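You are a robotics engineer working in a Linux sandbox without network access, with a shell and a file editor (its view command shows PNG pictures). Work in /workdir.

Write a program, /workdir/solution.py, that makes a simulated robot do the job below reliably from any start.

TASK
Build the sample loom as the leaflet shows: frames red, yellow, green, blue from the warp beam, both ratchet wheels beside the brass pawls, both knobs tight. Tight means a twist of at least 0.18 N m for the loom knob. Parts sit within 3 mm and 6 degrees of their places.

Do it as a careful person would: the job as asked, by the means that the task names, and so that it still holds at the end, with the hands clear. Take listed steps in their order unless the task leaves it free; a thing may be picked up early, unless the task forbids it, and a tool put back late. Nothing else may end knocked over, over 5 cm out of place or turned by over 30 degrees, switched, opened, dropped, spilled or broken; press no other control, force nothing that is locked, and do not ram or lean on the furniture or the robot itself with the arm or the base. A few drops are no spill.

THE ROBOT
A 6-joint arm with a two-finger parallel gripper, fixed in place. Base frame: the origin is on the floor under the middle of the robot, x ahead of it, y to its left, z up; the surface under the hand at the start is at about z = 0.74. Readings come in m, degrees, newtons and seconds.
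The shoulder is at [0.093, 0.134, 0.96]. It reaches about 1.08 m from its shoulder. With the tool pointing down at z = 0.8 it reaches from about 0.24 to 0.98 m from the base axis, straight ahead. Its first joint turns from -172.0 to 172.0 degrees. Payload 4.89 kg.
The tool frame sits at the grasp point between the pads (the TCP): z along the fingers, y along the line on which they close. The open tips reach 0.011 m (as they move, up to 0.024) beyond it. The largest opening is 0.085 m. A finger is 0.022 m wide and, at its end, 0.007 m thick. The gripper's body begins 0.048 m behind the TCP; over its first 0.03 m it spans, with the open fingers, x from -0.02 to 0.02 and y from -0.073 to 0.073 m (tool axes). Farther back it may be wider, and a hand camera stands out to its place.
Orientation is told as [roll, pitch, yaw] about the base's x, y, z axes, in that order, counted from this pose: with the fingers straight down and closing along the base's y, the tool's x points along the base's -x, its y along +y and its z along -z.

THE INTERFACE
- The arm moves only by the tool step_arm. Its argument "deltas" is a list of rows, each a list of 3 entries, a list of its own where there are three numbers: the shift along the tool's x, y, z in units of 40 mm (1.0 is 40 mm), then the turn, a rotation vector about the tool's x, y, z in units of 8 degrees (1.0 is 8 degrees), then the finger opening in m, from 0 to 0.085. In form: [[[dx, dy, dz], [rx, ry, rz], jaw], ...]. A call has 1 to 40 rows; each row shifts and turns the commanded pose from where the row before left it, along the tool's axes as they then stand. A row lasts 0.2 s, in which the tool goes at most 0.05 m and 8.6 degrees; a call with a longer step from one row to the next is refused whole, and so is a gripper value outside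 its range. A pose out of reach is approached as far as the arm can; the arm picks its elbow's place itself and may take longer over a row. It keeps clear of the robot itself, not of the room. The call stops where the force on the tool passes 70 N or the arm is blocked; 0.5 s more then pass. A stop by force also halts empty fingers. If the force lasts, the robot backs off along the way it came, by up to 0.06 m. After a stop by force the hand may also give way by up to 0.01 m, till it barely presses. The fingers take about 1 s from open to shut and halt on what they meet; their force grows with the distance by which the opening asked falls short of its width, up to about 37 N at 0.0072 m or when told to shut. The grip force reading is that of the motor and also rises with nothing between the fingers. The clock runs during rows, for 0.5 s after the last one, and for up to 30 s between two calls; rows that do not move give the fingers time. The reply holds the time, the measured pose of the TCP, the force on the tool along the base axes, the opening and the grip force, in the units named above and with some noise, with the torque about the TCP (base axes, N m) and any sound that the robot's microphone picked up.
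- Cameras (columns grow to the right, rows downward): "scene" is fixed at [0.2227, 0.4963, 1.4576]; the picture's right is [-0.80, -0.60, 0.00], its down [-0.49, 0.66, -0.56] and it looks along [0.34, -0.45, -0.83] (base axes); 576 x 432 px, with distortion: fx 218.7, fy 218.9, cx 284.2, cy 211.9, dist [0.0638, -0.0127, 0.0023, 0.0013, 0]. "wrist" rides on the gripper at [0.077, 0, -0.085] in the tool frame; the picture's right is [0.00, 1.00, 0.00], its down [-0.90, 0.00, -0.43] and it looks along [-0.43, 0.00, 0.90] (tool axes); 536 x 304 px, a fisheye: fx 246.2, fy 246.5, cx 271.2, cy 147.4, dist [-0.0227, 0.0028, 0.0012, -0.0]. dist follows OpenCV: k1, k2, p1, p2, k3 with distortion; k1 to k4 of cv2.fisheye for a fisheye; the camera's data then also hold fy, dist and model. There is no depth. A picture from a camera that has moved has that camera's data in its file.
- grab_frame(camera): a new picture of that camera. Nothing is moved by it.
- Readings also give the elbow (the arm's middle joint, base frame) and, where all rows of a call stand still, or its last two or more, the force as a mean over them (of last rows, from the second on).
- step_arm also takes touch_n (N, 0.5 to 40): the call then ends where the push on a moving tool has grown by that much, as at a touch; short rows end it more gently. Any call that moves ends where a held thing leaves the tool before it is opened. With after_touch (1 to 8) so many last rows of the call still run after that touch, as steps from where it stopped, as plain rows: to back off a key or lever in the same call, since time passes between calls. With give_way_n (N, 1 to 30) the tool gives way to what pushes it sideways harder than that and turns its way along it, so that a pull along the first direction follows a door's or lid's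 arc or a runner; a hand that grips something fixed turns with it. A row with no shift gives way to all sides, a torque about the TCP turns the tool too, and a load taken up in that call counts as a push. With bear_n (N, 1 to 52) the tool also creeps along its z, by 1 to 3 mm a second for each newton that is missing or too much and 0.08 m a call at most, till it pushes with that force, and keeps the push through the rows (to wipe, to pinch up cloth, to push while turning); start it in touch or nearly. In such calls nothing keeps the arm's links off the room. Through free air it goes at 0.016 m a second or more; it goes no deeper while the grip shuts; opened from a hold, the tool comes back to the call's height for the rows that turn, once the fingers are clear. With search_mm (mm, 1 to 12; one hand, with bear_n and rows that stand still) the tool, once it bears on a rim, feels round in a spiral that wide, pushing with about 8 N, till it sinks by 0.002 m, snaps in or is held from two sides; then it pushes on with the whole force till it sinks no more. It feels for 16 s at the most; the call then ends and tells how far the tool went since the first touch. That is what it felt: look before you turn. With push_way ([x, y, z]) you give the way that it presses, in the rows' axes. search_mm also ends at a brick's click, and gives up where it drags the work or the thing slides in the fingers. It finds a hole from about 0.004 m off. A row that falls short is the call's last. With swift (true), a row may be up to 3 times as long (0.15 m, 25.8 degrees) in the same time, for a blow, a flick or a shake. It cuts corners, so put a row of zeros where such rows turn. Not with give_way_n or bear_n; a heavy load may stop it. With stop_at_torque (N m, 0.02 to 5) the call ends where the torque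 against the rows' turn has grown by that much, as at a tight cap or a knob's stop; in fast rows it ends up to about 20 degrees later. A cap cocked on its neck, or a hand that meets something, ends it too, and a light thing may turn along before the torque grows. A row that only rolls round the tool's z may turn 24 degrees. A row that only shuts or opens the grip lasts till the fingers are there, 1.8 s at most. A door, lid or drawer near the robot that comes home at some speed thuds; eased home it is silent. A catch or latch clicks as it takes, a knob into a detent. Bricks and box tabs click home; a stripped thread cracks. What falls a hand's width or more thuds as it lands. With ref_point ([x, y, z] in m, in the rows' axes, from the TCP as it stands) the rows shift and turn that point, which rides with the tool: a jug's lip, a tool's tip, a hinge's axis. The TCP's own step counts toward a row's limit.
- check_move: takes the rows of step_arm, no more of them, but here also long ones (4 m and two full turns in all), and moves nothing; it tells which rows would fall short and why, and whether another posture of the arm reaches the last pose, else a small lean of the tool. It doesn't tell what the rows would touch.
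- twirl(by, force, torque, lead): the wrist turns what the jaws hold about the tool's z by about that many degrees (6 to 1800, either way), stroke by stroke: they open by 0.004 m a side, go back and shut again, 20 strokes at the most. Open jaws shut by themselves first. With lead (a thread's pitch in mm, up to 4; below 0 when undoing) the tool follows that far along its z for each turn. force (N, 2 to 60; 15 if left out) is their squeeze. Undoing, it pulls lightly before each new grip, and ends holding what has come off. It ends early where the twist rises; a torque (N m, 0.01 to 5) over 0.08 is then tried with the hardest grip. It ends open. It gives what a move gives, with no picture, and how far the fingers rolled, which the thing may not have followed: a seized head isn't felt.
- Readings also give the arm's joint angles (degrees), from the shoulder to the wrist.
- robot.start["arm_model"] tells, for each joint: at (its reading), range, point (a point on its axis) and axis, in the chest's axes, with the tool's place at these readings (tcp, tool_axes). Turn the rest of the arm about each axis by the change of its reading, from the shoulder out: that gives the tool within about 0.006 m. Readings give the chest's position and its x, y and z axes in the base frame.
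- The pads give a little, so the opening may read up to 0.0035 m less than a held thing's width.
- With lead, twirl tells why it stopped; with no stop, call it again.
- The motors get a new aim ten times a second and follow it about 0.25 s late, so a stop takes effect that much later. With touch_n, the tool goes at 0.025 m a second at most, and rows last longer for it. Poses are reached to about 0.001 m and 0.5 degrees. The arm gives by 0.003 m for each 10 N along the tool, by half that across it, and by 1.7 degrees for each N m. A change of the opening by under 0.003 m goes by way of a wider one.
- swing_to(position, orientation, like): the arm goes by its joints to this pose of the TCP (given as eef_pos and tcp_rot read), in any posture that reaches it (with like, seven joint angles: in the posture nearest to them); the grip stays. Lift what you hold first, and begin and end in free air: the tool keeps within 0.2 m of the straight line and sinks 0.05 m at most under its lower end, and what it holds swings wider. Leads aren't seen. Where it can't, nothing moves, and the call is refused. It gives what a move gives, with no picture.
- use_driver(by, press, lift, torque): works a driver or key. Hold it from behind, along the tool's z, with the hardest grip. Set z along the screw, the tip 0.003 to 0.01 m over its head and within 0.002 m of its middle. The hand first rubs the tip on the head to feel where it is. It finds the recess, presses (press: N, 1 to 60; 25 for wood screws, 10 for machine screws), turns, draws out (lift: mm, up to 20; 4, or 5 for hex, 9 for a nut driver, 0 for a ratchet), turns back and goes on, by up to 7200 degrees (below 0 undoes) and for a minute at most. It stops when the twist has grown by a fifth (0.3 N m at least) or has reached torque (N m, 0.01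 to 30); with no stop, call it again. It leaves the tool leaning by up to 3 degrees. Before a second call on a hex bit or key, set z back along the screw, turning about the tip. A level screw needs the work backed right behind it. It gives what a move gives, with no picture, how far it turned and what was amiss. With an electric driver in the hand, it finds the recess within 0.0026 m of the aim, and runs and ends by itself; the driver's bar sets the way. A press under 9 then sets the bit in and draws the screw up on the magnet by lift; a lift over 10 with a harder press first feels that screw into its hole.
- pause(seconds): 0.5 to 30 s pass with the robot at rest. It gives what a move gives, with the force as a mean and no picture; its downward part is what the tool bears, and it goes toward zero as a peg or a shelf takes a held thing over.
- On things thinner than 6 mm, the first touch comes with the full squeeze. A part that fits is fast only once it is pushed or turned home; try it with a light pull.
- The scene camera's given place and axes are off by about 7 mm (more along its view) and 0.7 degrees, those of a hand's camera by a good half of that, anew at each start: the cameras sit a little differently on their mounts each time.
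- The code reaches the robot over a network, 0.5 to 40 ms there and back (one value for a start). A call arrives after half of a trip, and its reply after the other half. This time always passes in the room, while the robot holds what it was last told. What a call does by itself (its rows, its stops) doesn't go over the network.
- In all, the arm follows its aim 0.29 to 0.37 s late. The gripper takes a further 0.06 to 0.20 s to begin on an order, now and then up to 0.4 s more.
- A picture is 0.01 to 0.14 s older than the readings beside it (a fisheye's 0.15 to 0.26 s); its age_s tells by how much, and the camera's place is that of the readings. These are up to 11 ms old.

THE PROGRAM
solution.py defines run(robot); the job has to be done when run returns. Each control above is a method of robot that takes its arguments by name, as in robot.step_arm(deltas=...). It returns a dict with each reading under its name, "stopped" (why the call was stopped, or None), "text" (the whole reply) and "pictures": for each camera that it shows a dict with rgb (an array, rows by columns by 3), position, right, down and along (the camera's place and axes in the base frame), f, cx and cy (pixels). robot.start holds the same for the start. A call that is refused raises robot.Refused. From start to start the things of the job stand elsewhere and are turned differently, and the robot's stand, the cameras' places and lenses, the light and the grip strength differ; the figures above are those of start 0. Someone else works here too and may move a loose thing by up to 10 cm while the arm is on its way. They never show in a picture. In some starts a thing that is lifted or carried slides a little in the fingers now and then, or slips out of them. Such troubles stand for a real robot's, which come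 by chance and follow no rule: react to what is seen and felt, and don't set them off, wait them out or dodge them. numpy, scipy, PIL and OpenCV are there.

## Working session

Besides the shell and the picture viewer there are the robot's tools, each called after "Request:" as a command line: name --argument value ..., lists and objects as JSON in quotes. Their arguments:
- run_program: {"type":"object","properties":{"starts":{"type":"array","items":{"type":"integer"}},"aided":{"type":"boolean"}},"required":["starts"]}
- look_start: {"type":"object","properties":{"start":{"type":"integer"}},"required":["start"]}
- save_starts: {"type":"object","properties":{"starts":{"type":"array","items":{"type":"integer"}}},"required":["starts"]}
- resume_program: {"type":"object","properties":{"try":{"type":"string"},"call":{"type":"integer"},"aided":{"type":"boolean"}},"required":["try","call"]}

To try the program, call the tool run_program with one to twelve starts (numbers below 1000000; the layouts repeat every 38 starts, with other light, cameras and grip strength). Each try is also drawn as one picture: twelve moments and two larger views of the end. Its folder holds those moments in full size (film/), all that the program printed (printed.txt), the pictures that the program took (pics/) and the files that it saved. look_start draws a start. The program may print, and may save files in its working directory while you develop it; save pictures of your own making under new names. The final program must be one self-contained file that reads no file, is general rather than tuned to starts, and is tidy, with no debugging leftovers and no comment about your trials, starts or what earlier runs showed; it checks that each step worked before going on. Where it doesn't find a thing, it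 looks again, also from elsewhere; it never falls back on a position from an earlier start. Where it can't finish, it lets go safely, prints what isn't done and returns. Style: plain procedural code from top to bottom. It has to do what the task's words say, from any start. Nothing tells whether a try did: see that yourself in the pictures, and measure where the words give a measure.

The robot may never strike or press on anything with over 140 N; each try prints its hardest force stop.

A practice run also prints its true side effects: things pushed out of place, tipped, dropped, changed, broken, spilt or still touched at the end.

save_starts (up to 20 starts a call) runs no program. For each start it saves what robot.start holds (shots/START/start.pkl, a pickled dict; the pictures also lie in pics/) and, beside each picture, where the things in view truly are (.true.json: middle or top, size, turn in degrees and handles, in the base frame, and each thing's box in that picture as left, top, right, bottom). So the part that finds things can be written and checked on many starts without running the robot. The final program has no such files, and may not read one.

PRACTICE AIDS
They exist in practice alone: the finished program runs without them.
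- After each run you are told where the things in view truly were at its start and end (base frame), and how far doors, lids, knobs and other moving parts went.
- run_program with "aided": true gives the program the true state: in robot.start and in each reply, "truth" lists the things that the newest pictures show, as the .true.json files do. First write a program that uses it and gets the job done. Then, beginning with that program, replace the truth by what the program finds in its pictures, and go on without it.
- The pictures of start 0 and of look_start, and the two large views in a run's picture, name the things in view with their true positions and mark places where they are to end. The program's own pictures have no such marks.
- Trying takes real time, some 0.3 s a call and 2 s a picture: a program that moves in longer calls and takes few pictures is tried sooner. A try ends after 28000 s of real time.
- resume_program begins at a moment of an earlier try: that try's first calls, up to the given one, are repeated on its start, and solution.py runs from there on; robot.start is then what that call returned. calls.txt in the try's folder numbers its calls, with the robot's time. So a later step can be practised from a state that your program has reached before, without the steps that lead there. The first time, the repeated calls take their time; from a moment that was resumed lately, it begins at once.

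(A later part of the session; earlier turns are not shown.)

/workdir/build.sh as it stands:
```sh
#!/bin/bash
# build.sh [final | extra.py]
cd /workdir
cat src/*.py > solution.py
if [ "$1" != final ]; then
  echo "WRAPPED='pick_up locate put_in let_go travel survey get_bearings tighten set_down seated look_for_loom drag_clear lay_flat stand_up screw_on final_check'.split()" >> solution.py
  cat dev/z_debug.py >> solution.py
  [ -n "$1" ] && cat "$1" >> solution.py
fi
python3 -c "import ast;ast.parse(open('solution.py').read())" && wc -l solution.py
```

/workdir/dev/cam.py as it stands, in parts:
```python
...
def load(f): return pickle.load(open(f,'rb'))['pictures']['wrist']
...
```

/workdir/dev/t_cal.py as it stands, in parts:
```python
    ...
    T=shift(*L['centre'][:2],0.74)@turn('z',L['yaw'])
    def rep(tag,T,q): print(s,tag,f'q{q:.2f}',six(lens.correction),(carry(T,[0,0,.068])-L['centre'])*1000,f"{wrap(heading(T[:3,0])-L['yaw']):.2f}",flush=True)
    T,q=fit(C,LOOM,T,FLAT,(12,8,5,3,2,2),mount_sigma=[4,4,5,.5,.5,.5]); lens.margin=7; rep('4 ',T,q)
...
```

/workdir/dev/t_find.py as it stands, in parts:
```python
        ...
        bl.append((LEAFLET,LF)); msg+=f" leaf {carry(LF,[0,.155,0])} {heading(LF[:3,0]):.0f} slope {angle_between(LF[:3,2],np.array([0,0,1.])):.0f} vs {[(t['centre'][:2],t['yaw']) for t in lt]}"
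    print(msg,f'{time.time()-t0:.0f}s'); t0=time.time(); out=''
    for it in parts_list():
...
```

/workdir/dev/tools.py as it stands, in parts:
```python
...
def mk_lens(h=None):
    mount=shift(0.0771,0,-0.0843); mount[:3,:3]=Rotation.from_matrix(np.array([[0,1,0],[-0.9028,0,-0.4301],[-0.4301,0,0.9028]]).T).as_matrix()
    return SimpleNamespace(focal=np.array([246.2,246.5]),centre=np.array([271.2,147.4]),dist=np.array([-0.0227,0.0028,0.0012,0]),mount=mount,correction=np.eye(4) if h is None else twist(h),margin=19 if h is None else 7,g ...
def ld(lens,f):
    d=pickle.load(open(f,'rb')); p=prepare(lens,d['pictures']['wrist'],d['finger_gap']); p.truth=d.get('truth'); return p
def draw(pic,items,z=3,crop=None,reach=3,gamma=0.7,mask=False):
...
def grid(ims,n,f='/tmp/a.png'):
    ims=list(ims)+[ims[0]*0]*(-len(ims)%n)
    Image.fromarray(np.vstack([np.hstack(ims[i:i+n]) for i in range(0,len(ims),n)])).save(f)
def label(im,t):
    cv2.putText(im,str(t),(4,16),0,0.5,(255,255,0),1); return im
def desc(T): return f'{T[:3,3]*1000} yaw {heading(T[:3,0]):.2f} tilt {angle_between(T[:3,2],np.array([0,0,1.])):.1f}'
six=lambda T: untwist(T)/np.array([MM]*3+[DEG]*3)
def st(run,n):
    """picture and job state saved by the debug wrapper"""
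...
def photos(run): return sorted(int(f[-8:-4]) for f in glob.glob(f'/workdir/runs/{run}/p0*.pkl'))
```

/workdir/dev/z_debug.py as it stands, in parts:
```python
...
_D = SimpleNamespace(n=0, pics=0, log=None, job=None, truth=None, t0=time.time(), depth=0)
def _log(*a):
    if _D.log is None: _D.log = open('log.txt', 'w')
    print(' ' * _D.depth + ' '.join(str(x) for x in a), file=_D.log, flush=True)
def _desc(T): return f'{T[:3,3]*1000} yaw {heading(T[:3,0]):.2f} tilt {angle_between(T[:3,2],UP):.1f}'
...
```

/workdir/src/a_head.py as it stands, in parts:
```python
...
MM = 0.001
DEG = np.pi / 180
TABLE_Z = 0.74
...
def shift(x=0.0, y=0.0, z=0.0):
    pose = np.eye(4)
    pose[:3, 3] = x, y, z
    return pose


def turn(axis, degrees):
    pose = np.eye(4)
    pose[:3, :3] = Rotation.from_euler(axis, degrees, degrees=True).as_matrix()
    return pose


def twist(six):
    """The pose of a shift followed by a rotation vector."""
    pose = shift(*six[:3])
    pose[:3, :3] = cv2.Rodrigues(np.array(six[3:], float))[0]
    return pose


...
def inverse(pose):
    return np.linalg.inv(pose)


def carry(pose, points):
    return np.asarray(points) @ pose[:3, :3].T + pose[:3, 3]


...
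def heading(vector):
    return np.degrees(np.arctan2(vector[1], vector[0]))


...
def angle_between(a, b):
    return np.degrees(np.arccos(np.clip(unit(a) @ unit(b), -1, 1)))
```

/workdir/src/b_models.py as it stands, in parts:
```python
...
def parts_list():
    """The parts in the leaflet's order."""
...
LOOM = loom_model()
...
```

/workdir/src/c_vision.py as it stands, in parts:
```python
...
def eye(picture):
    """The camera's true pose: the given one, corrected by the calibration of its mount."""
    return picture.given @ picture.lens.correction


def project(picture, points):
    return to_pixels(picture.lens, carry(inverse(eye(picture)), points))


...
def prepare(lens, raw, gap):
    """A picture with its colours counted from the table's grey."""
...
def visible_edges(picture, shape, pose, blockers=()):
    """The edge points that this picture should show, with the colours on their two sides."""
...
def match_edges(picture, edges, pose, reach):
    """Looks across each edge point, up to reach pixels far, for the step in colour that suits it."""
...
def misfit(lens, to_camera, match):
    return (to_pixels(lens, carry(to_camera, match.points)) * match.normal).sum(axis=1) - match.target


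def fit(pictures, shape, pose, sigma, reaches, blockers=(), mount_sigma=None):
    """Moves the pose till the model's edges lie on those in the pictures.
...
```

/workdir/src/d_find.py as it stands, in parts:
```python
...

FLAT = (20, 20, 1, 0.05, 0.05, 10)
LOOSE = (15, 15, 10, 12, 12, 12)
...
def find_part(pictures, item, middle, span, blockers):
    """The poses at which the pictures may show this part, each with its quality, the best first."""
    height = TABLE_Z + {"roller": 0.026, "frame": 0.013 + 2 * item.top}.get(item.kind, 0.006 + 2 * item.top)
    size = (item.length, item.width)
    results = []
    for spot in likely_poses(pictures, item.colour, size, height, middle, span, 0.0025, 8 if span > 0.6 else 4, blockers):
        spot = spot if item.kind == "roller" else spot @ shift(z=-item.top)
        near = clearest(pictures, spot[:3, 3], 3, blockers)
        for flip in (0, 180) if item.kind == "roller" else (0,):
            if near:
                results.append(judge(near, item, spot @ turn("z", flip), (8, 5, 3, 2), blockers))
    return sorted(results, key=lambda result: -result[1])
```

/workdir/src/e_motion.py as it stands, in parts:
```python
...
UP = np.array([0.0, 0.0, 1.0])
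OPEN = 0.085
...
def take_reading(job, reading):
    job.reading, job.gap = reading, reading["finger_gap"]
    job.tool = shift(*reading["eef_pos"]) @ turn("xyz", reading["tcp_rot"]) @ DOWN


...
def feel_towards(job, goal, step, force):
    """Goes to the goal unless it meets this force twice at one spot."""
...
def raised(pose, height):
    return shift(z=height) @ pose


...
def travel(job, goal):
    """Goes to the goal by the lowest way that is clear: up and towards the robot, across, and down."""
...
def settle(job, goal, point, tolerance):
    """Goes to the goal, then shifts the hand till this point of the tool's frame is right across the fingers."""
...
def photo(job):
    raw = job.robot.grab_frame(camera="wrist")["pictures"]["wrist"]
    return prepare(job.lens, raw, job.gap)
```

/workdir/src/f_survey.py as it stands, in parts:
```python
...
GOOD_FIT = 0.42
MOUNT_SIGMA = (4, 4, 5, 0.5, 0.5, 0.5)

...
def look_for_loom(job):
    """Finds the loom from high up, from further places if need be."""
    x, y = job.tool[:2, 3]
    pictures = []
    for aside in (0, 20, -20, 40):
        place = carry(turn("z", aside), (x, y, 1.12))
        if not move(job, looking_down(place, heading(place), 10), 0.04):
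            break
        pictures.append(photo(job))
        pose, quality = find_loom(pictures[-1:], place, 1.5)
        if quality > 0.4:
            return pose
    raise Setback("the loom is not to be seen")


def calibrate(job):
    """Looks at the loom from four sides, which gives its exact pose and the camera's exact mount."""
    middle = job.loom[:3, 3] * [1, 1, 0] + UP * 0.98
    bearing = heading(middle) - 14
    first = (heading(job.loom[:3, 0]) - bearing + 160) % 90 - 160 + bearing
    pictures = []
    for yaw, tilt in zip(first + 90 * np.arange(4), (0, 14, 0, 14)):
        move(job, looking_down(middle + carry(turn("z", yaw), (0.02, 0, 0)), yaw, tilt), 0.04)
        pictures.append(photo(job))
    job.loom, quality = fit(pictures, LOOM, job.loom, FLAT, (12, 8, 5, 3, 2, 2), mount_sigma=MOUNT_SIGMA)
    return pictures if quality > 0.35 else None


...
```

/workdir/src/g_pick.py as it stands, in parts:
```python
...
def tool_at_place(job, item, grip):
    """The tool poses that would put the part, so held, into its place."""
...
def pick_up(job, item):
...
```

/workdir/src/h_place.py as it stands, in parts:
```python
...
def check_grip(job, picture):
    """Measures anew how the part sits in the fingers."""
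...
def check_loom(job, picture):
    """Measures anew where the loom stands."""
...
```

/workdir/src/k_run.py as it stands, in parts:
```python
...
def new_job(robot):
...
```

```bash
cd /workdir; cat > dev/t_cal2.py <<'E'
exec(open('/workdir/dev/tools.py').read())
from scipy.optimize import least_squares
def calfit(P,T,extra,reaches=(3,2,2)):
    lens=P[0].lens; f0,c0,d0=lens.focal.copy(),lens.centre.copy(),lens.dist.copy()
    x=np.zeros(16); x[6:12]=six(lens.correction); T0=T
    sig=np.array([20,20,3,.05,.05,10, 4,4,5,.5,.5,.5]+extra)
    def setx(x):
        lens.correction=twist(x[6:12]*np.array([MM]*3+[DEG]*3)); lens.focal=f0*(1+x[12]/100); lens.centre=c0+x[13:15]; lens.dist=d0+[x[15]/100,0,0,0]
        return T0@twist(x[:6]*np.array([MM]*3+[DEG]*3))
    for r in reaches:
        T=setx(x); M=[(p,match_edges(p,visible_edges(p,LOOM,T),T,r)) for p in P]
        sc=np.concatenate([m.score for _,m in M])
        def res(x):
            T=setx(x); return np.concatenate([misfit(lens,inverse(eye(p))@T,m) for p,m in M])
        for it in range(4):
            e=res(x); J=np.stack([(res(x+d*1e-3)-e)/1e-3 for d in np.eye(16)],1); w=sc/(1+(e/.6)**2)**2/.36*.5
            x=x-np.linalg.solve(J.T@(J*w[:,None])+np.diag(sig**-2.),J.T@(e*w)+x/sig**2)
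    T=setx(x); e=res(x); q=np.mean(np.minimum(sc/0.4,1)/(1+(e/0.9)**4))
    out=f'q{q:.3f} corr {x[6:12]} lens {x[12:]} z {T[2,3]*1000:.1f} {T[:2,3]*1000} {heading(T[:3,0]):.2f}'
    lens.focal,lens.centre,lens.dist=f0,c0,d0
    return out
for run in sys.argv[1:]:
    ns=photos(run)[1:12]; pic,job=st(run,photos(run)[12]); lens=job.lens; P=[]
    for n in ns:
        d=pickle.load(open(f'runs/{run}/p{n:04d}.pkl','rb')); P.append(prepare(lens,d['raw'],d['gap']))
    print(run,lens.focal,lens.centre,lens.dist*100,six(lens.mount), [d['raw']['age_s']])
    for extra in ([1e-4]*4,[2,1e-4,1e-4,1e-4],[2,3,3,2]): print('  ',calfit(P,job.loom,extra),flush=True)
E
export OMP_NUM_THREADS=1; python3 dev/t_cal2.py 010_start1 010_start3 >/tmp/o1 & python3 dev/t_cal2.py 010_start7 010_start8 > /tmp/o2; wait; cat /tmp/o1 /tmp/o2
```

```text
010_start1 [246.2 246.5] [271.2 147.4] [-2.27  0.28  0.12 -0.  ] [ 76.8    0.2  -83.9  -19.98 -20.05  88.29] [0.21]
   q0.704 corr [ 5.73 -2.15  4.24  0.2   0.01  0.45] lens [ 0.  0. -0.  0.] z 741.4 [ 592.05 -414.58] -31.54
   q0.703 corr [ 5.74 -2.    3.69  0.23  0.01  0.45] lens [ 0.16  0.   -0.   -0.  ] z 741.3 [ 592.05 -414.59] -31.54
   q0.703 corr [ 5.8  -2.08  3.35  0.37  0.21  0.45] lens [ 0.39  0.86 -0.57 -0.27] z 741.2 [ 592.08 -414.62] -31.53
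010_start3 [246.2 246.5] [271.2 147.4] [-2.27  0.28  0.12 -0.  ] [ 76.3   -0.1  -84.1  -19.96 -19.96  88.4 ] [0.237]
   q0.696 corr [ 1.29 -0.58 -2.45 -0.03  0.14 -0.2 ] lens [ 0.  0. -0. -0.] z 740.3 [ 549.33 -305.95] -34.12
   q0.696 corr [ 1.29 -0.57 -2.59 -0.03  0.14 -0.2 ] lens [ 0.02  0.   -0.   -0.  ] z 740.3 [ 549.32 -305.95] -34.12
   q0.703 corr [ 1.37 -0.59 -3.38  0.31  0.52 -0.17] lens [ 0.09  1.63 -1.51 -0.1 ] z 741.1 [ 549.35 -306.03] -34.13
010_start7 [246.2 246.5] [271.2 147.4] [-2.27  0.28  0.12 -0.  ] [ 77.1    0.3  -83.8  -19.95 -20.06  88.41] [0.197]
   q0.716 corr [-1.19  2.3   0.54 -0.47 -0.18 -0.41] lens [-0. -0. -0. -0.] z 738.4 [ 569.94 -453.86] -19.20
   q0.715 corr [-1.19  2.27  0.78 -0.48 -0.19 -0.41] lens [-0.08 -0.   -0.   -0.  ] z 738.5 [ 569.93 -453.86] -19.21
   q0.718 corr [-1.2   2.3   0.81 -0.3  -0.29 -0.42] lens [-0.11 -0.44 -0.71 -0.01] z 738.6 [ 569.96 -453.87] -19.20
010_start8 [246.2 246.5] [271.2 147.4] [-2.27  0.28  0.12 -0.  ] [ 76.7    0.4  -84.1  -20.08 -19.98  88.39] [0.26]
   q0.563 corr [ 0.04 -0.26 10.59 -0.51  0.19  0.39] lens [ 0. -0. -0.  0.] z 738.5 [ 572.74 -453.  ] -123.25
   q0.561 corr [ 0.32  0.22  8.76 -0.49  0.17  0.36] lens [ 0.28 -0.   -0.   -0.  ] z 739.2 [ 572.99 -452.97] -123.23
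   q0.563 corr [ 0.36  0.4   7.26 -0.35  0.11  0.35] lens [ 0.47 -0.33 -0.7  -0.22] z 740.2 [ 573.17 -453.02] -123.21
```

```bash
cd /workdir; cat > dev/t_cal3.py <<'E'
exec(open('/workdir/dev/tools.py').read())
FL=(20,20,0.02,.02,.02,10); MS=(5,5,8,.6,.6,.6)
for run in sys.argv[1:]:
    ns=photos(run)[:12]; pic,job=st(run,ns[1]); lens=job.lens; lens.greys=[]; P=[]; t0=time.time()
    for n in ns:
        if n==ns[5]: lens.margin=7
        d=pickle.load(open(f'runs/{run}/p{n:04d}.pkl','rb')); P.append(prepare(lens,d['raw'],d['gap']))
    T=job.loom.copy(); T[2,3]=0.74
    def rep(tag): print(run,tag,f'q{q:.2f}',six(lens.correction),desc(T),f'{time.time()-t0:.0f}s',flush=True)
    for r in [(16,12,12),(8,8),(5,5),(3,3),(2,2)]:
        T,q=fit(P[1:5],LOOM,T,FL,r,mount_sigma=MS); rep(r)
    for r in [(3,2,2),(2,2),(2,2)]:
        T,q=fit(P[1:],LOOM,T,FL,r,mount_sigma=MS); rep(r)
    print([round(fit([p],LOOM,T,[.01]*6,(2,))[1],2) for p in P])
E
export OMP_NUM_THREADS=1; python3 dev/t_cal3.py 010_start1 010_start3 >/tmp/o1 & python3 dev/t_cal3.py 010_start7 010_start8 > /tmp/o2; wait; cat /tmp/o1 /tmp/o2
```

```text
010_start1 (16, 12, 12) q0.61 [ 5.21 -2.75  5.53  0.18  0.12  0.43] [ 592.04 -414.44  740.  ] yaw -31.49 tilt 0.0 1s
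010_start1 (8, 8) q0.65 [ 5.4  -2.63  5.44  0.2   0.08  0.5 ] [ 592.07 -414.49  740.  ] yaw -31.57 tilt 0.0 2s
010_start1 (5, 5) q0.70 [ 5.48 -2.56  5.43  0.22  0.06  0.54] [ 592.08 -414.51  740.  ] yaw -31.61 tilt 0.0 3s
010_start1 (3, 3) q0.73 [ 5.58 -2.53  5.41  0.22  0.03  0.56] [ 592.1  -414.53  740.  ] yaw -31.63 tilt 0.0 3s
010_start1 (2, 2) q0.74 [ 5.61 -2.53  5.42  0.22  0.03  0.56] [ 592.1  -414.54  740.01] yaw -31.63 tilt 0.0 4s
010_start1 (3, 2, 2) q0.70 [ 5.76 -2.67  5.54  0.19  0.01  0.45] [ 592.08 -414.53  740.01] yaw -31.55 tilt 0.0 6s
010_start1 (2, 2) q0.71 [ 5.76 -2.67  5.53  0.19  0.01  0.45] [ 592.08 -414.54  740.01] yaw -31.55 tilt 0.0 7s
010_start1 (2, 2) q0.71 [ 5.77 -2.68  5.53  0.19  0.01  0.45] [ 592.07 -414.55  740.01] yaw -31.55 tilt 0.1 8s
[0.66, 0.75, 0.75, 0.7, 0.74, 0.76, 0.71, 0.67, 0.71, 0.64, 0.63, 0.66]
010_start3 (16, 12, 12) q0.58 [ 1.24 -0.77 -2.2  -0.02  0.17 -0.26] [ 549.29 -306.03  740.  ] yaw -34.04 tilt 0.0 1s
010_start3 (8, 8) q0.63 [ 1.1  -0.74 -2.3  -0.02  0.21 -0.35] [ 549.29 -306.03  740.  ] yaw -33.95 tilt 0.0 2s
010_start3 (5, 5) q0.68 [ 0.93 -0.76 -2.3  -0.02  0.25 -0.42] [ 549.3  -306.04  740.  ] yaw -33.88 tilt 0.0 3s
010_start3 (3, 3) q0.70 [ 0.86 -0.82 -2.32 -0.04  0.28 -0.47] [ 549.29 -306.04  740.  ] yaw -33.83 tilt 0.0 3s
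010_start3 (2, 2) q0.71 [ 0.84 -0.86 -2.34 -0.05  0.29 -0.49] [ 549.28 -306.04  740.  ] yaw -33.80 tilt 0.0 4s
010_start3 (3, 2, 2) q0.70 [ 1.29 -0.72 -2.18 -0.04  0.14 -0.2 ] [ 549.35 -305.9   740.  ] yaw -34.12 tilt 0.0 6s
010_start3 (2, 2) q0.70 [ 1.29 -0.7  -2.18 -0.04  0.14 -0.2 ] [ 549.35 -305.91  740.  ] yaw -34.12 tilt 0.0 7s
010_start3 (2, 2) q0.70 [ 1.3  -0.69 -2.18 -0.04  0.14 -0.2 ] [ 549.34 -305.91  740.  ] yaw -34.12 tilt 0.0 9s
[0.68, 0.65, 0.71, 0.67, 0.78, 0.74, 0.7, 0.69, 0.71, 0.64, 0.71, 0.66]
010_start7 (16, 12, 12) q0.59 [-1.35  2.62 -0.63 -0.49 -0.2  -0.16] [ 569.84 -453.73  740.  ] yaw -19.47 tilt 0.0 1s
010_start7 (8, 8) q0.65 [-1.36  2.65 -0.71 -0.48 -0.19 -0.19] [ 569.89 -453.76  740.  ] yaw -19.44 tilt 0.0 2s
010_start7 (5, 5) q0.69 [-1.36  2.67 -0.72 -0.47 -0.19 -0.2 ] [ 569.89 -453.77  740.  ] yaw -19.43 tilt 0.0 3s
010_start7 (3, 3) q0.71 [-1.32  2.79 -0.73 -0.45 -0.2  -0.21] [ 569.89 -453.78  740.  ] yaw -19.43 tilt 0.0 3s
010_start7 (2, 2) q0.72 [-1.32  2.78 -0.72 -0.45 -0.2  -0.2 ] [ 569.88 -453.79  739.99] yaw -19.44 tilt 0.0 4s
010_start7 (3, 2, 2) q0.71 [-1.2   2.79 -0.91 -0.47 -0.18 -0.41] [ 569.9  -453.78  739.99] yaw -19.21 tilt 0.0 6s
010_start7 (2, 2) q0.71 [-1.2   2.77 -0.91 -0.47 -0.18 -0.41] [ 569.9  -453.79  739.99] yaw -19.21 tilt 0.0 7s
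010_start7 (2, 2) q0.71 [-1.19  2.76 -0.91 -0.47 -0.18 -0.41] [ 569.91 -453.8   739.99] yaw -19.21 tilt 0.0 9s
[0.72, 0.74, 0.74, 0.68, 0.69, 0.73, 0.6, 0.72, 0.71, 0.64, 0.74, 0.77]
010_start8 (16, 12, 12) q0.56 [ 1.16  2.65  9.02 -0.32  0.36  0.23] [ 575.27 -452.47  740.  ] yaw -123.02 tilt 0.0 2s
010_start8 (8, 8) q0.61 [ 1.12  2.67  8.99 -0.32  0.37  0.23] [ 575.27 -452.49  740.  ] yaw -123.03 tilt 0.0 2s
010_start8 (5, 5) q0.65 [ 1.12  2.6   8.98 -0.33  0.37  0.24] [ 575.28 -452.49  740.  ] yaw -123.03 tilt 0.0 3s
010_start8 (3, 3) q0.69 [ 1.08  2.58  8.97 -0.33  0.37  0.26] [ 575.29 -452.49  740.  ] yaw -123.05 tilt 0.0 3s
010_start8 (2, 2) q0.69 [ 1.08  2.58  8.96 -0.33  0.37  0.27] [ 575.29 -452.48  740.  ] yaw -123.06 tilt 0.0 4s
010_start8 (3, 2, 2) q0.69 [ 1.57  1.97  9.05 -0.47  0.27  0.27] [ 575.29 -452.41  740.  ] yaw -123.09 tilt 0.0 6s
010_start8 (2, 2) q0.69 [ 1.55  1.95  9.05 -0.48  0.27  0.27] [ 575.29 -452.41  740.  ] yaw -123.09 tilt 0.0 7s
010_start8 (2, 2) q0.69 [ 1.55  1.95  9.05 -0.48  0.27  0.27] [ 575.29 -452.41  740.  ] yaw -123.09 tilt 0.0 9s
[0.78, 0.71, 0.61, 0.76, 0.68, 0.66, 0.78, 0.77, 0.68, 0.61, 0.7, 0.67]
```

```bash
cd /workdir; python3 - <<'E'
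p='src/f_survey.py'; s=open(p).read()
s=s.replace('''    job.loom, quality = fit(pictures, LOOM, job.loom, FLAT, (12, 8, 5, 3, 2, 2), mount_sigma=MOUNT_SIGMA)
    return pictures if quality > 0.35 else None''','''    results = []
    for depth in (0, -0.007, 0.007):
        job.lens.correction = shift(z=depth)
        pose, quality = fit(pictures, LOOM, job.loom, FLAT, (18, 12, 12, 8, 5, 3, 2), mount_sigma=MOUNT_SIGMA)
        results.append((quality, pose, job.lens.correction))
    quality, job.loom, job.lens.correction = max(results, key=lambda result: result[0])
    return pictures if quality > 0.35 else None''')
s=s.replace("MOUNT_SIGMA = (4, 4, 5, 0.5, 0.5, 0.5)","MOUNT_SIGMA = (5, 5, 8, 0.6, 0.6, 0.6)")
s=s.replace("            return pose\n","            return shift(pose[0, 3], pose[1, 3], TABLE_Z) @ turn(\"z\", heading(pose[:3, 0]))\n")
open(p,'w').write(s)
p='src/d_find.py'; s=open(p).read()
s=s.replace("FLAT = (20, 20, 1, 0.05, 0.05, 10)","FLAT = (20, 20, 0.02, 0.01, 0.01, 10)")
open(p,'w').write(s)
E
cat > dev/t_grip.py <<'E'
exec(open('/workdir/dev/tools.py').read())
for run in sys.argv[1:]:
    last=None
    for n in photos(run):
        pic,job=st(run,n); it=job.held
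        if not it or it.name==last: continue
        last=it.name
        name='cross beam' if 'cross' in it.name else it.name
        t=min([t for t in pic.truth if t['name']==name],key=lambda t:np.linalg.norm(pic.tool[:3,3]-t['centre']))
        R=[]
        for dz in (0,.005,.01):
            for pit in (0,-5,5):
                start=pic.tool@shift(z=dz)@job.grip@turn('y',pit)
                R.append(fit([pic],it.shape,start,(5,0.5,4,0.3,4,0.5),(12,8,5,3,2)))
        o=sorted(R,key=lambda r:-r[1])
        f=lambda r: f"q{r[1]:.2f} d{np.round((r[0][:3,3]-t['centre'])*1000,1)} tilt {np.degrees(np.arcsin(r[0][2,0])):.1f}"
        alt=[r for r in o if np.abs(six(inverse(r[0])@o[0][0])).max()>1.5]
        print(run[-6:],n,it.name[:9],'T',t['tilt'],'| first',f(R[0]),'| best',f(o[0]),'| alt',f(alt[0]) if alt else '',flush=True)
E
export OMP_NUM_THREADS=1; python3 dev/t_grip.py 010_start1 010_start3 >/tmp/o1 & python3 dev/t_grip.py 010_start7 010_start8 > /tmp/o2; wait; cat /tmp/o1 /tmp/o2 | sed 's/  */ /g'
```

```text
start1 35 warp beam T 1 | first q0.53 d[1.7 2.3 1.2] tilt 0.5 | best q0.53 d[1.7 2.3 1.2] tilt 0.5 | alt q0.49 d[1.7 2.6 1.5] tilt 2.2
start1 54 take-up r T 1 | first q0.52 d[ 1.7 1.6 -2.2] tilt -1.7 | best q0.52 d[ 1.7 1.3 -2.7] tilt -2.5 | alt q0.50 d[ 1.7 1.8 -1.3] tilt -0.8
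start1 73 red heddl T 0 | first q0.78 d[ 0.4 0.4 -1.2] tilt 0.7 | best q0.89 d[ 1.1 1.6 -0.8] tilt -2.2 | alt q0.83 d[ 1.7 2.2 -6.2] tilt -2.5
start1 94 yellow he T 0 | first q0.59 d[ 0.6 -0.3 -0.4] tilt 0.5 | best q0.81 d[0.7 1.3 2.3] tilt -2.1 | alt q0.70 d[ 1. -0.2 -2.8] tilt 0.4
start1 117 green hed T 1 | first q0.69 d[ 0.8 -0. 0.8] tilt -1.2 | best q0.78 d[ 0.2 -0.8 -8.3] tilt -0.8 | alt q0.74 d[-0.7 -2.1 -9.3] tilt 1.8
start1 138 blue hedd T 0 | first q0.82 d[-0.1 0.5 -0.4] tilt -0.3 | best q0.82 d[-0.1 0.5 -0.4] tilt -0.3 | alt q0.81 d[-0.9 -0.8 -1.3] tilt 2.2
start1 160 reed T 0 | first q0.71 d[ 0.3 -1.4 -0.3] tilt 2.5 | best q0.72 d[ 0. -1.5 -3.3] tilt 2.8 | alt q0.71 d[ 0.3 -1.4 -0.3] tilt 2.5
start1 184 reed rail T 2 | first q0.74 d[ 0.4 -0.5 -0.2] tilt 1.3 | best q0.77 d[ 0.4 -0.5 -0.5] tilt 1.1 | alt q0.65 d[-0.1 -0.4 -3.9] tilt -1.1
start3 35 warp beam T 2 | first q0.44 d[ 1.3 2.2 -0.3] tilt 0.8 | best q0.48 d[1.2 1.9 0.6] tilt -0.3 | alt q0.43 d[ 1.4 2.3 -0.9] tilt 1.5
start3 54 take-up r T 3 | first q0.46 d[ 1.2 1.5 -1.6] tilt -2.5 | best q0.48 d[2. 2.2 1.2] tilt 0.6 | alt q0.47 d[ 1.3 1.6 -1.9] tilt -2.4
start3 74 red heddl T 0 | first q0.81 d[-0.3 -0.3 -1.8] tilt 0.5 | best q0.82 d[-1. -1.3 -3.3] tilt 4.3 | alt q0.81 d[-0.3 -0.2 -4.4] tilt 0.1
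start3 97 yellow he T 1 | first q0.92 d[-0. 0.3 -1.2] tilt 0.7 | best q0.94 d[ 1. 1.8 -0.6] tilt -2.2 | alt q0.92 d[-0. 0.3 -1.2] tilt 0.7
start3 117 green hed T 1 | first q0.88 d[ 0.1 0.5 -1.6] tilt 1.5 | best q0.88 d[ 0.1 0.5 -1.6] tilt 1.5 | alt q0.84 d[ 1. 1.9 -1. ] tilt -1.4
start3 138 blue hedd T 0 | first q0.83 d[ 0.5 0.1 -0.1] tilt 0.3 | best q0.84 d[ 0.5 0.1 -1.9] tilt 0.1 | alt q0.83 d[ 0.5 0.1 -0.1] tilt 0.3
start3 161 reed T 1 | first q0.92 d[-0.5 -0.4 -1.1] tilt 1.0 | best q0.95 d[-0.4 -0.3 -2.7] tilt 0.9 | alt q0.94 d[ 0.5 1. -1.6] tilt -2.2
start3 193 reed rail T 1 | first q0.58 d[ 0.9 1.7 -0.5] tilt -0.0 | best q0.58 d[ 0.9 1.7 -0.5] tilt -0.0 | alt q0.49 d[ 0.8 1.2 -2.3] tilt 1.8
start3 212 back cros T 0 | first q0.75 d[ 0.4 -0. -0.3] tilt 0.5 | best q0.77 d[ 0.4 -0. -0.4] tilt 0.6 | alt q0.64 d[ 0.3 -0.3 -2.2] tilt -1.0
start3 234 front cro T 0 | first q0.79 d[-0.2 0.3 -0.4] tilt -0.1 | best q0.80 d[-0.2 0.3 -0.4] tilt -0.1 | alt q0.63 d[-0.4 -0.3 -2.7] tilt -2.3
start3 253 castle bo T 2 | first q0.79 d[0.3 0.3 0.1] tilt 1.8 | best q0.80 d[0.4 0.4 0.1] tilt 1.8 | alt 
start7 35 warp beam T 2 | first q0.49 d[ 0.5 2.9 -1.7] tilt 0.3 | best q0.50 d[ 0.5 2.9 -1.7] tilt 0.3 | alt q0.45 d[ 0.4 3. -2.9] tilt 2.0
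start7 54 take-up r T 13 | first q0.40 d[ 0.7 2.4 -3.6] tilt -0.2 | best q0.40 d[ 0.7 2.4 -3.6] tilt -0.2 | alt q0.40 d[ 0.4 1.8 -6.4] tilt -2.8
start7 77 red heddl T 1 | first q0.94 d[-0.6 -0.2 -4.4] tilt -1.0 | best q0.94 d[-0.6 -0.2 -4.3] tilt -1.0 | alt q0.90 d[-1.1 -1.6 -3.8] tilt 1.3
start7 95 yellow he T 0 | first q0.97 d[-0.4 -0.5 -3.1] tilt -0.1 | best q0.97 d[-1.2 -2.6 -2.5] tilt 3.5 | alt q0.97 d[-0.4 -0.5 -3.1] tilt -0.1
start7 114 green hed T 1 | first q0.96 d[-0.7 -0.4 -4. ] tilt -0.1 | best q0.96 d[-1.3 -2. -3.4] tilt 2.6 | alt q0.96 d[-0.7 -0.4 -4. ] tilt -0.1
start7 134 blue hedd T 0 | first q0.94 d[-0. 0.4 -3.8] tilt -0.6 | best q0.98 d[-0.6 -0.9 -3.3] tilt 1.7 | alt q0.94 d[-0. 0.4 -3.8] tilt -0.6
start7 154 reed T 0 | first q0.93 d[-0.8 0.3 -3.5] tilt -0.2 | best q0.96 d[-1.2 -0.9 -2.3] tilt 2.5 | alt q0.93 d[-0.8 0.3 -3.5] tilt -0.2
start7 174 reed rail T 0 | first q0.76 d[-1.1 0.1 -1.8] tilt 0.2 | best q0.76 d[-1.1 0.1 -1.8] tilt 0.2 | alt q0.53 d[-1.5 0.4 -7.4] tilt 4.3
start7 197 back cros T 0 | first q0.73 d[-0.6 -0.2 -2.1] tilt -0.7 | best q0.83 d[-0.7 -0.5 1.7] tilt -4.5 | alt q0.73 d[-0.6 -0.2 -2.1] tilt -0.6
start7 215 front cro T 1 | first q0.73 d[-0. 0.1 -2.8] tilt -0.5 | best q0.74 d[-0.2 -0.1 -0. ] tilt -2.9 | alt q0.74 d[-0. 0.1 -2.9] tilt -0.4
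start7 235 castle bo T 0 | first q0.78 d[-0.6 0. -2.4] tilt 0.4 | best q0.78 d[-0.6 0. -2.4] tilt 0.4 | alt q0.41 d[-0.8 0.4 -5.5] tilt -2.3
start8 35 warp beam T 3 | first q0.45 d[-1.4 0.1 -2.7] tilt 1.0 | best q0.45 d[-1.4 0.1 -2.6] tilt 1.1 | alt q0.39 d[-1.2 0.8 -6.9] tilt 2.0
start8 53 take-up r T 1 | first q0.38 d[-2.1 0.9 -3.6] tilt -2.4 | best q0.38 d[-2.1 0.9 -3.6] tilt -2.4 | alt q0.36 d[ -1.6 0.9 -14.6] tilt 0.5
start8 74 red heddl T 1 | first q0.69 d[-3.5 1. -2.2] tilt -0.7 | best q0.77 d[-2.2 0.1 -1.4] tilt 2.0 | alt q0.69 d[-3.5 1. -2.2] tilt -0.7
start8 96 yellow he T 1 | first q0.90 d[-2.3 0.6 -2.3] tilt -1.0 | best q0.90 d[-2.3 0.6 -2.5] tilt -1.0 | alt q0.85 d[-1. -0.2 -1.6] tilt 1.5
start8 118 green hed T 0 | first q0.70 d[-2.8 0.9 -2.2] tilt -0.2 | best q0.84 d[-1.8 0.2 -1.5] tilt 2.0 | alt q0.70 d[-2.8 0.9 -2.2] tilt -0.2
start8 139 blue hedd T 0 | first q0.80 d[-2.9 0.8 -1.6] tilt 0.7 | best q0.82 d[-1.4 -0. -1.6] tilt 2.3 | alt q0.80 d[-2.9 0.8 -1.6] tilt 0.7
start8 158 reed T 1 | first q0.83 d[-3.3 0.2 -2.9] tilt -1.4 | best q0.88 d[-2.1 -0.6 -1.4] tilt 1.7 | alt q0.83 d[-3.3 0.2 -3. ] tilt -1.4
start8 181 reed rail T 2 | first q0.85 d[-3.6 -0.1 -1.8] tilt 1.3 | best q0.85 d[-3.6 -0.1 -1.8] tilt 1.3 | alt q0.62 d[-3.6 0.4 1.2] tilt 3.4
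start8 202 back cros T 1 | first q0.84 d[-3.4 0.3 -1.8] tilt -0.1 | best q0.84 d[-3.4 0.3 -1.7] tilt -0.0 | alt q0.65 d[-3.7 0.8 -5. ] tilt -3.1
start8 239 front cro T 0 | first q0.71 d[-3.4 0.2 -1.4] tilt 1.0 | best q0.71 d[-3.4 0.2 -1.4] tilt 1.0 | alt q0.61 d[-3.6 0.5 -4. ] tilt -1.1
start8 258 castle bo T 4 | first q0.48 d[-3. 0.9 4. ] tilt 1.8 | best q0.80 d[-4.1 -0.1 -1.2] tilt 3.6 | alt q0.62 d[-3.7 0.6 -4. ] tilt 1.6
```

```bash
cd /workdir; cat > dev/resume.py <<'E'
def resumed(robot, f):
    job=new_job(robot) if 'pictures' in robot.start and 'wrist' in robot.start['pictures'] and 'arm_model' in robot.start else None
    d=pickle.load(open(f,'rb'))
    if job is None:
        job=SimpleNamespace(robot=robot,jaw=OPEN,held=None,grip=None,bumps=[],parts=parts_list()); _D.job=job
        take_reading(job,robot.pause(seconds=0.5)); job.aim=job.tool
    for k in 'loom bench leaflet lens grip jaw shoulder'.split(): setattr(job,k,d[k])
    for p in job.parts:
        p.pose,p.done=d['parts'][p.name]
        if p.name==d['held']: job.held=p
    return job
E
cat dev/resume.py > dev/x2.py; cat >> dev/x2.py <<'E'
def dev_run(robot):
    job=resumed(robot,'/workdir/runs/010_start7/end.pkl'); item=job.parts[11]
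    pick_up(job,item)
    goal=tool_at_place(job,item,job.grip)[0]
    travel(job,raised(goal,0.03)); p=photo(job); check_grip(job,p); check_loom(job,p)
    goal=tool_at_place(job,item,job.grip)[0]; _log('goal',_desc(goal))
    settle(job,raised(goal,0.011),carry(job.grip,(0,0,-0.009)),0.5*MM); photo(job)
    feel_towards(job,raised(goal,-0.003),0.0012,3.5); photo(job)
    for k in range(5):
        r=robot.twirl(by=360,force=15,torque=0.25,lead=1.0); take_reading(job,r); _log(r['text'][:700]); photo(job)
E
./build.sh dev/x2.py
```

```text
1203 solution.py
```

Request:
resume_program --try "010_start7" --call 243 --aided true

```text
start 7: the program ran to its end; ended at 544 s after 30 calls; force stops 0; side effects: none; picture: runs/011_start7/film.png
truly, at the start (base frame, m): loom frame middle [0.57, -0.456, 0.808], turned -19.0 degrees; red heddle frame middle [0.764, -0.317, 0.793], turned -135.0 degrees; yellow heddle frame middle [0.858, -0.224, 0.793], turned -135.0 degrees; green heddle frame middle [0.733, -0.349, 0.793], turned -135.0 degrees; blue heddle frame middle [0.827, -0.255, 0.793], turned -135.0 degrees; reed middle [0.795, -0.286, 0.785], turned -135.0 degrees; warp beam middle [0.423, -0.646, 0.773], turned -134.0 degrees; take-up roller middle [0.188, -0.766, 0.761], turned -13.0 degrees; cross beam middle [0.711, -0.202, 0.758], turned -45.0 degrees; cross beam middle [0.668, -0.159, 0.758], turned -45.0 degrees; reed rail middle [0.274, -0.655, 0.757], turned 56.0 degrees; castle board middle [0.289, -0.789, 0.755], turned -134.0 degrees; loom knob middle [0.201, -0.535, 0.749], turned -171.0 degrees; loom knob middle [0.111, -0.621, 0.749], turned 160.0 degrees; beam board middle [0.324, -0.687, 0.76], turned -134.0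 degrees
truly, at the end (base frame, m): loom frame middle [0.57, -0.456, 0.808], turned -19.0 degrees; red heddle frame middle [0.529, -0.438, 0.812], turned 161.0 degrees; yellow heddle frame middle [0.547, -0.445, 0.812], turned 161.0 degrees; green heddle frame middle [0.573, -0.447, 0.868], turned 161.0 degrees; blue heddle frame middle [0.827, -0.255, 0.793], turned -135.0 degrees; reed middle [0.795, -0.286, 0.785], turned -135.0 degrees; warp beam middle [0.475, -0.422, 0.785], turned -19.0 degrees; take-up roller middle [0.667, -0.489, 0.785], turned -19.0 degrees; cross beam middle [0.711, -0.202, 0.758], turned -45.0 degrees; cross beam middle [0.668, -0.159, 0.758], turned -45.0 degrees; reed rail middle [0.275, -0.655, 0.757], turned 56.0 degrees; castle board middle [0.29, -0.789, 0.755], turned -134.0 degrees; loom knob middle [0.111, -0.621, 0.749], turned 160.0 degrees; shaft board middle [0.746, -0.237, 0.756], turned -135.0 degrees; loom leaflet middle [0.767, -0.737, 0.873], turned -130.0 degrees; beam board middle [0.324, -0.687, 0.76], turned -134.0 degrees
```

```bash
cd /workdir; cut -c1-220 runs/011_start7/log.txt | grep -v '> travel\|> plan\|^chest\|^elbow\|^joint\|^contact\|^wrist_t\|^eef\|^tcp_r\|^time\|^finger\|^grasp_f' | head -70
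```

```text
#1 pause rows 0 {'seconds': 0.5} t 484.4 p [ 522.2 -439.7  998.2] r [-1.0, 2.1, -111.5] F [0.2, 0.1, -0.5] T [-0.01, 0.02, -0.01] gap 60.1 0.1 
> pick_up first knob
 > locate first knob
  #2 step_arm rows 1 {} t 485.7 p [ 522.2 -439.7  998.2] r [-1.0, 2.1, -111.5] F [-0.4, -0.5, -0.3] T [0.0, -0.02, 0.03] gap 85.1 0.1 
  grasp [ -0.58  -3.28  18.72   6.98   5.86 -99.82] open 47
   #3 step_arm rows 11 {} t 489.4 p [ 247.4 -581.3  899.1] r [4.1, 2.9, -108.6] F [1.0, 0.4, -0.4] T [-0.04, 0.01, 0.0] gap 85.1 0.1 
  #4 photo
   #5 step_arm rows 5 {} t 491.2 p [ 193.5 -537.5  836.5] r [4.1, 2.9, -108.6] F [-0.3, 1.0, -0.5] T [0.01, 0.0, -0.02] gap 85.1 0.0 
  #6 photo
  judge 2 q 0.72 [ 200.79 -535.84  747.47] yaw -5.58 tilt 7.5 truth d [-0.21 -0.84 -1.53] dyaw 75.4 tilt 0
  judge 1 q 0.78 [ 200.72 -537.77  742.06] yaw -6.03 tilt 5.7 truth d [-0.28 -2.77 -6.94] dyaw 75.0 tilt 0
  grasp [ -0.58  -3.28  18.72   6.98   5.86 -99.82] open 47
 #7 step_arm rows 6 {} t 494.1 p [ 200.1 -536.2  798.5] r [0.0, 1.0, -105.3] F [0.0, -1.2, 0.0] T [-0.01, -0.02, 0.0] gap 47.0 0.1 
 settled [ 0.8  -0.53 -0.04  0.06  0.45 -0.19]
 #8 step_arm rows 12 {'touch_n': 3.5} t 497.2 p [ 200.3 -536.8  766.2] r [0.0, 1.0, -105.3] F [0.9, 0.4, 0.3] T [0.03, -0.04, -0.02] gap 47.0 0.2 
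 #9 step_arm rows 1 {} t 498.6 p [ 200.3 -536.4  766.3] r [0.2, 0.6, -105.3] F [0.1, 0.3, 0.0] T [0.0, -0.03, 0.01] gap 27.4 28.6 
 #10 step_arm rows 7 {} t 500.6 p [ 200.8 -536.2  795.6] r [0.2, 0.6, -105.3] F [0.1, -0.8, -0.3] T [0.0, -0.04, 0.01] gap 27.4 28.9 
 #11 step_arm rows 26 {} t 506.7 p [ 577.5 -382.3  924.8] r [0.0, 9.0, -109.2] F [-0.3, -0.1, -0.8] T [-0.01, 0.01, -0.02] gap 27.4 29.0 
#12 photo
grip q 0.51 [ -1.18   0.15  19.18 -13.35   0.   179.5 ] truth d [-1.25 -2.52 -2.14] dyaw 155.8 tilt 8
loom q 0.78 [ 569.77 -454.19  738.71] yaw -19.25 tilt 0.0 truth d [-0.24  1.86 -1.29] dyaw -0.2 tilt 0
goal [ 579.27 -380.79  895.8 ] yaw 70.76 tilt 171.5
#13 step_arm rows 4 {} t 508.4 p [ 582.1 -378.6  912.3] r [0.7, 8.7, -109.0] F [2.6, 7.2, 13.5] T [0.03, -0.16, 0.05] gap 27.4 28.8 
#14 step_arm rows 2 {} t 509.4 p [ 581.1 -378.7  911.8] r [0.7, 9.1, -108.7] F [5.3, 13.6, 13.1] T [0.17, -0.24, 0.13] gap 27.4 28.7 
#15 step_arm rows 2 {} t 510.5 p [ 578.2 -380.5  909.7] r [0.4, 9.1, -108.8] F [5.3, 14.0, 9.3] T [0.24, -0.19, 0.12] gap 27.4 29.1 
#16 step_arm rows 2 {} t 511.5 p [ 578.5 -380.9  909.6] r [0.3, 9.3, -108.8] F [6.4, 17.0, 8.1] T [0.27, -0.18, 0.14] gap 27.4 28.6 
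settled [ 0.47 -0.57 -2.79 -0.21  0.83 -0.44]
#17 photo
#18 step_arm rows 15 {'touch_n': 3.5} t 512.7 p [ 579.3 -380.5  909.8] r [0.4, 9.4, -108.7] F [0.7, 2.4, 2.2] T [0.03, 0.0, 0.03] gap 27.4 28.8 stopped in row 3: the force on the tool changed by as much as was asked; the
#19 step_arm rows 16 {'touch_n': 3.5} t 513.9 p [ 580.  -380.7  909.5] r [0.4, 9.3, -108.7] F [0.1, 1.3, 0.6] T [0.03, -0.01, -0.02] gap 27.4 29.1 stopped in row 3: the force on the tool changed by as much as was asked; 
#20 photo
#21 twirl rows 0 {'by': 360, 'force': 15, 'torque': 0.25, 'lead': 1.0} t 535.5 p [ 582.2 -391.6  907. ] r [9.3, 0.6, -18.5] F [0.4, -0.3, 0.4] T [0.0, 0.0, -0.03] gap 0.0 16.0 the grip shut on nothing
mean force: [0.2, 0.09, 0.11]
strokes: 2
stopped: the grip shut on nothing
#22 photo
#23 twirl rows 0 {'by': 360, 'force': 15, 'torque': 0.25, 'lead': 1.0} t 537.6 p [ 582.2 -391.6  907. ] r [9.3, 0.6, -18.5] F [0.5, 0.4, 0.8] T [0.0, 0.02, 0.0] gap 0.0 15.7 the jaws are shut, and hold nothing
mean force: [0.02, 0.21, -0.07]
strokes: 0
stopped: the jaws are shut, and hold nothing
#24 photo
#25 twirl rows 0 {'by': 360, 'force': 15, 'torque': 0.25, 'lead': 1.0} t 539.8 p [ 582.2 -391.6  907. ] r [9.3, 0.6, -18.5] F [-0.3, 0.6, 0.3] T [-0.01, -0.01, -0.02] gap 0.0 16.0 the jaws are shut, and hold nothing
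mean force: [-0.07, 0.1, 0.03]
strokes: 0
stopped: the jaws are shut, and hold nothing
#26 photo
#27 twirl rows 0 {'by': 360, 'force': 15, 'torque': 0.25, 'lead': 1.0} t 542.0 p [ 582.2 -391.6  907. ] r [9.3, 0.6, -18.5] F [-0.1, -0.5, 0.1] T [0.02, -0.01, 0.0] gap 0.0 16.5 the jaws are shut, and hold nothing
mean force: [0.07, 0.28, -0.03]
strokes: 0
stopped: the jaws are shut, and hold nothing
#28 photo
#29 twirl rows 0 {'by': 360, 'force': 15, 'torque': 0.25, 'lead': 1.0} t 544.2 p [ 582.2 -391.6  907. ] r [9.3, 0.6, -18.5] F [-0.4, 0.4, -0.4] T [0.01, 0.01, 0.0] gap 0.0 15.7 the jaws are shut, and hold nothing
mean force: [0.07, -0.02, 0.03]
strokes: 0
stopped: the jaws are shut, and hold nothing
#30 photo
real 525s cpu 4s calls 30 pics 10
```

```bash
cd /workdir; cat > /tmp/v.py <<'E'
exec(open('/workdir/dev/tools.py').read())
ims=[]
for n in (4,6,12):
    pic,job=st('011_start7',n); it=job.by['first knob']
    pose=pic.tool@job.grip if job.held else st('011_start7',12)[1].by['first knob'].pose
    ims.append(draw(pic,[(it.shape,pose)],z=5,crop=(450,450),gamma=.55))
for s,ks in [(4,'s3'),(5,'s4'),(12,'s3'),(13,'s4'),(12,'s4'),(5,'s5')]:
    lens=pickle.load(open(f'/tmp/w{s}.pkl','rb'))[0]; pic=ld(lens,f'runs/007_start{s}/{ks}.pkl')
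    t=max([t for t in pic.truth if t['name']=='loom knob'],key=lambda t:t['tilt'])
    px=project(pic,[t['centre']])[0].astype(int); im=(255*(np.clip(pic.rgb,0,255)/255)**.55).astype(np.uint8)
    im=np.pad(im,((25,25),(25,25),(0,0)))[px[1]:px[1]+50,px[0]:px[0]+50]
    ims.append(label(cv2.resize(im,(450,450),interpolation=cv2.INTER_CUBIC),f"{s} {t['tilt']} {t['size']} {t['foot_top_z']}"))
grid(ims,3)
E
python3 /tmp/v.py
```

```text
(no output)
```

View /tmp/a.png

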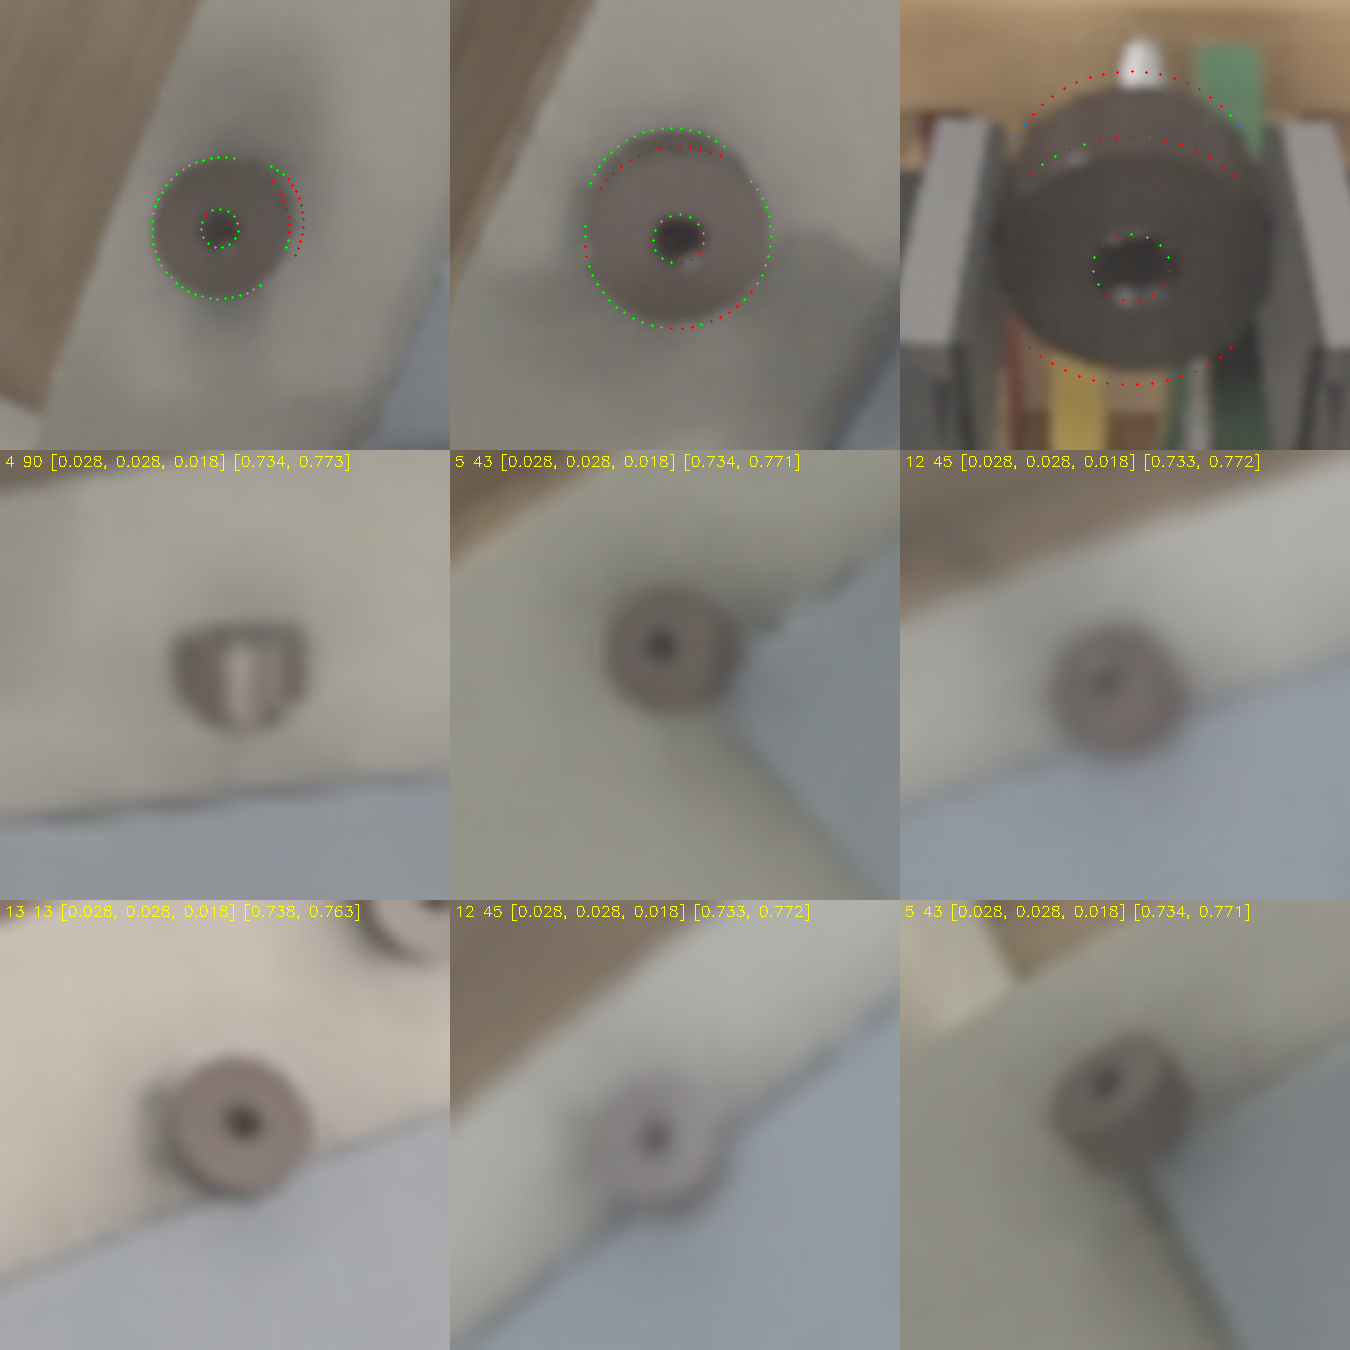

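```bash
cd /workdir; ls runs/006_start7/*.pkl | tr '\n' ' '; cat > /tmp/v.py <<'E'
exec(open('/workdir/dev/tools.py').read())
ims=[]
lens=mk_lens(np.array([-1.2e-3,2.77e-3,-.9e-3,-.47*DEG,-.18*DEG,-.41*DEG]))
def cut(pic,t,h=36):
    px=project(pic,[t['centre']])[0].astype(int); im=(255*(np.clip(pic.rgb,0,255)/255)**.5).astype(np.uint8)
    im=np.pad(im,((h,h),(h,h),(0,0)))[px[1]:px[1]+2*h,px[0]:px[0]+2*h]
    if im.shape[:2]!=(2*h,2*h): return None
    d=eye(pic)[:3,3]-t['centre']
    return label(cv2.resize(im,(380,380),interpolation=cv2.INTER_CUBIC),f"{np.linalg.norm(d)*1000:.0f}mm {angle_between(d,UP):.0f}deg")
for f in sorted(glob.glob('runs/006_start7/knob*.pkl'))[:8]:
    pic=ld(lens,f); t=min([t for t in pic.truth if t['name']=='loom knob'],key=lambda t:np.linalg.norm(pic.tool[:3,3]-t['centre']))
    ims.append(cut(pic,t))
lens=pickle.load(open(f'/tmp/w4.pkl','rb'))[0]
for k in 's2 s3 s4 s5 c0 c1 c2 c3'.split():
    pic=ld(lens,f'runs/007_start4/{k}.pkl'); t=[t for t in pic.truth if t['name']=='loom knob' and t['tilt']>80]
    if t:
        im=cut(pic,t[0],20)
        if im is not None: ims.append(im)
grid(ims[:12],4)
E
python3 /tmp/v.py
```

```text
runs/006_start7/grip0_20.pkl runs/006_start7/grip0_85.pkl runs/006_start7/grip1_20.pkl runs/006_start7/grip1_85.pkl runs/006_start7/grip2_20.pkl runs/006_start7/grip2_85.pkl runs/006_start7/jaw00.pkl runs/006_start7/jaw08.pkl runs/006_start7/jaw22.pkl runs/006_start7/jaw35.pkl runs/006_start7/jaw50.pkl runs/006_start7/jaw70.pkl runs/006_start7/jaw85.pkl runs/006_start7/knob00.pkl runs/006_start7/knob01.pkl runs/006_start7/knob02.pkl runs/006_start7/knob10.pkl runs/006_start7/knob11.pkl runs/006_start7/knob12.pkl 
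```

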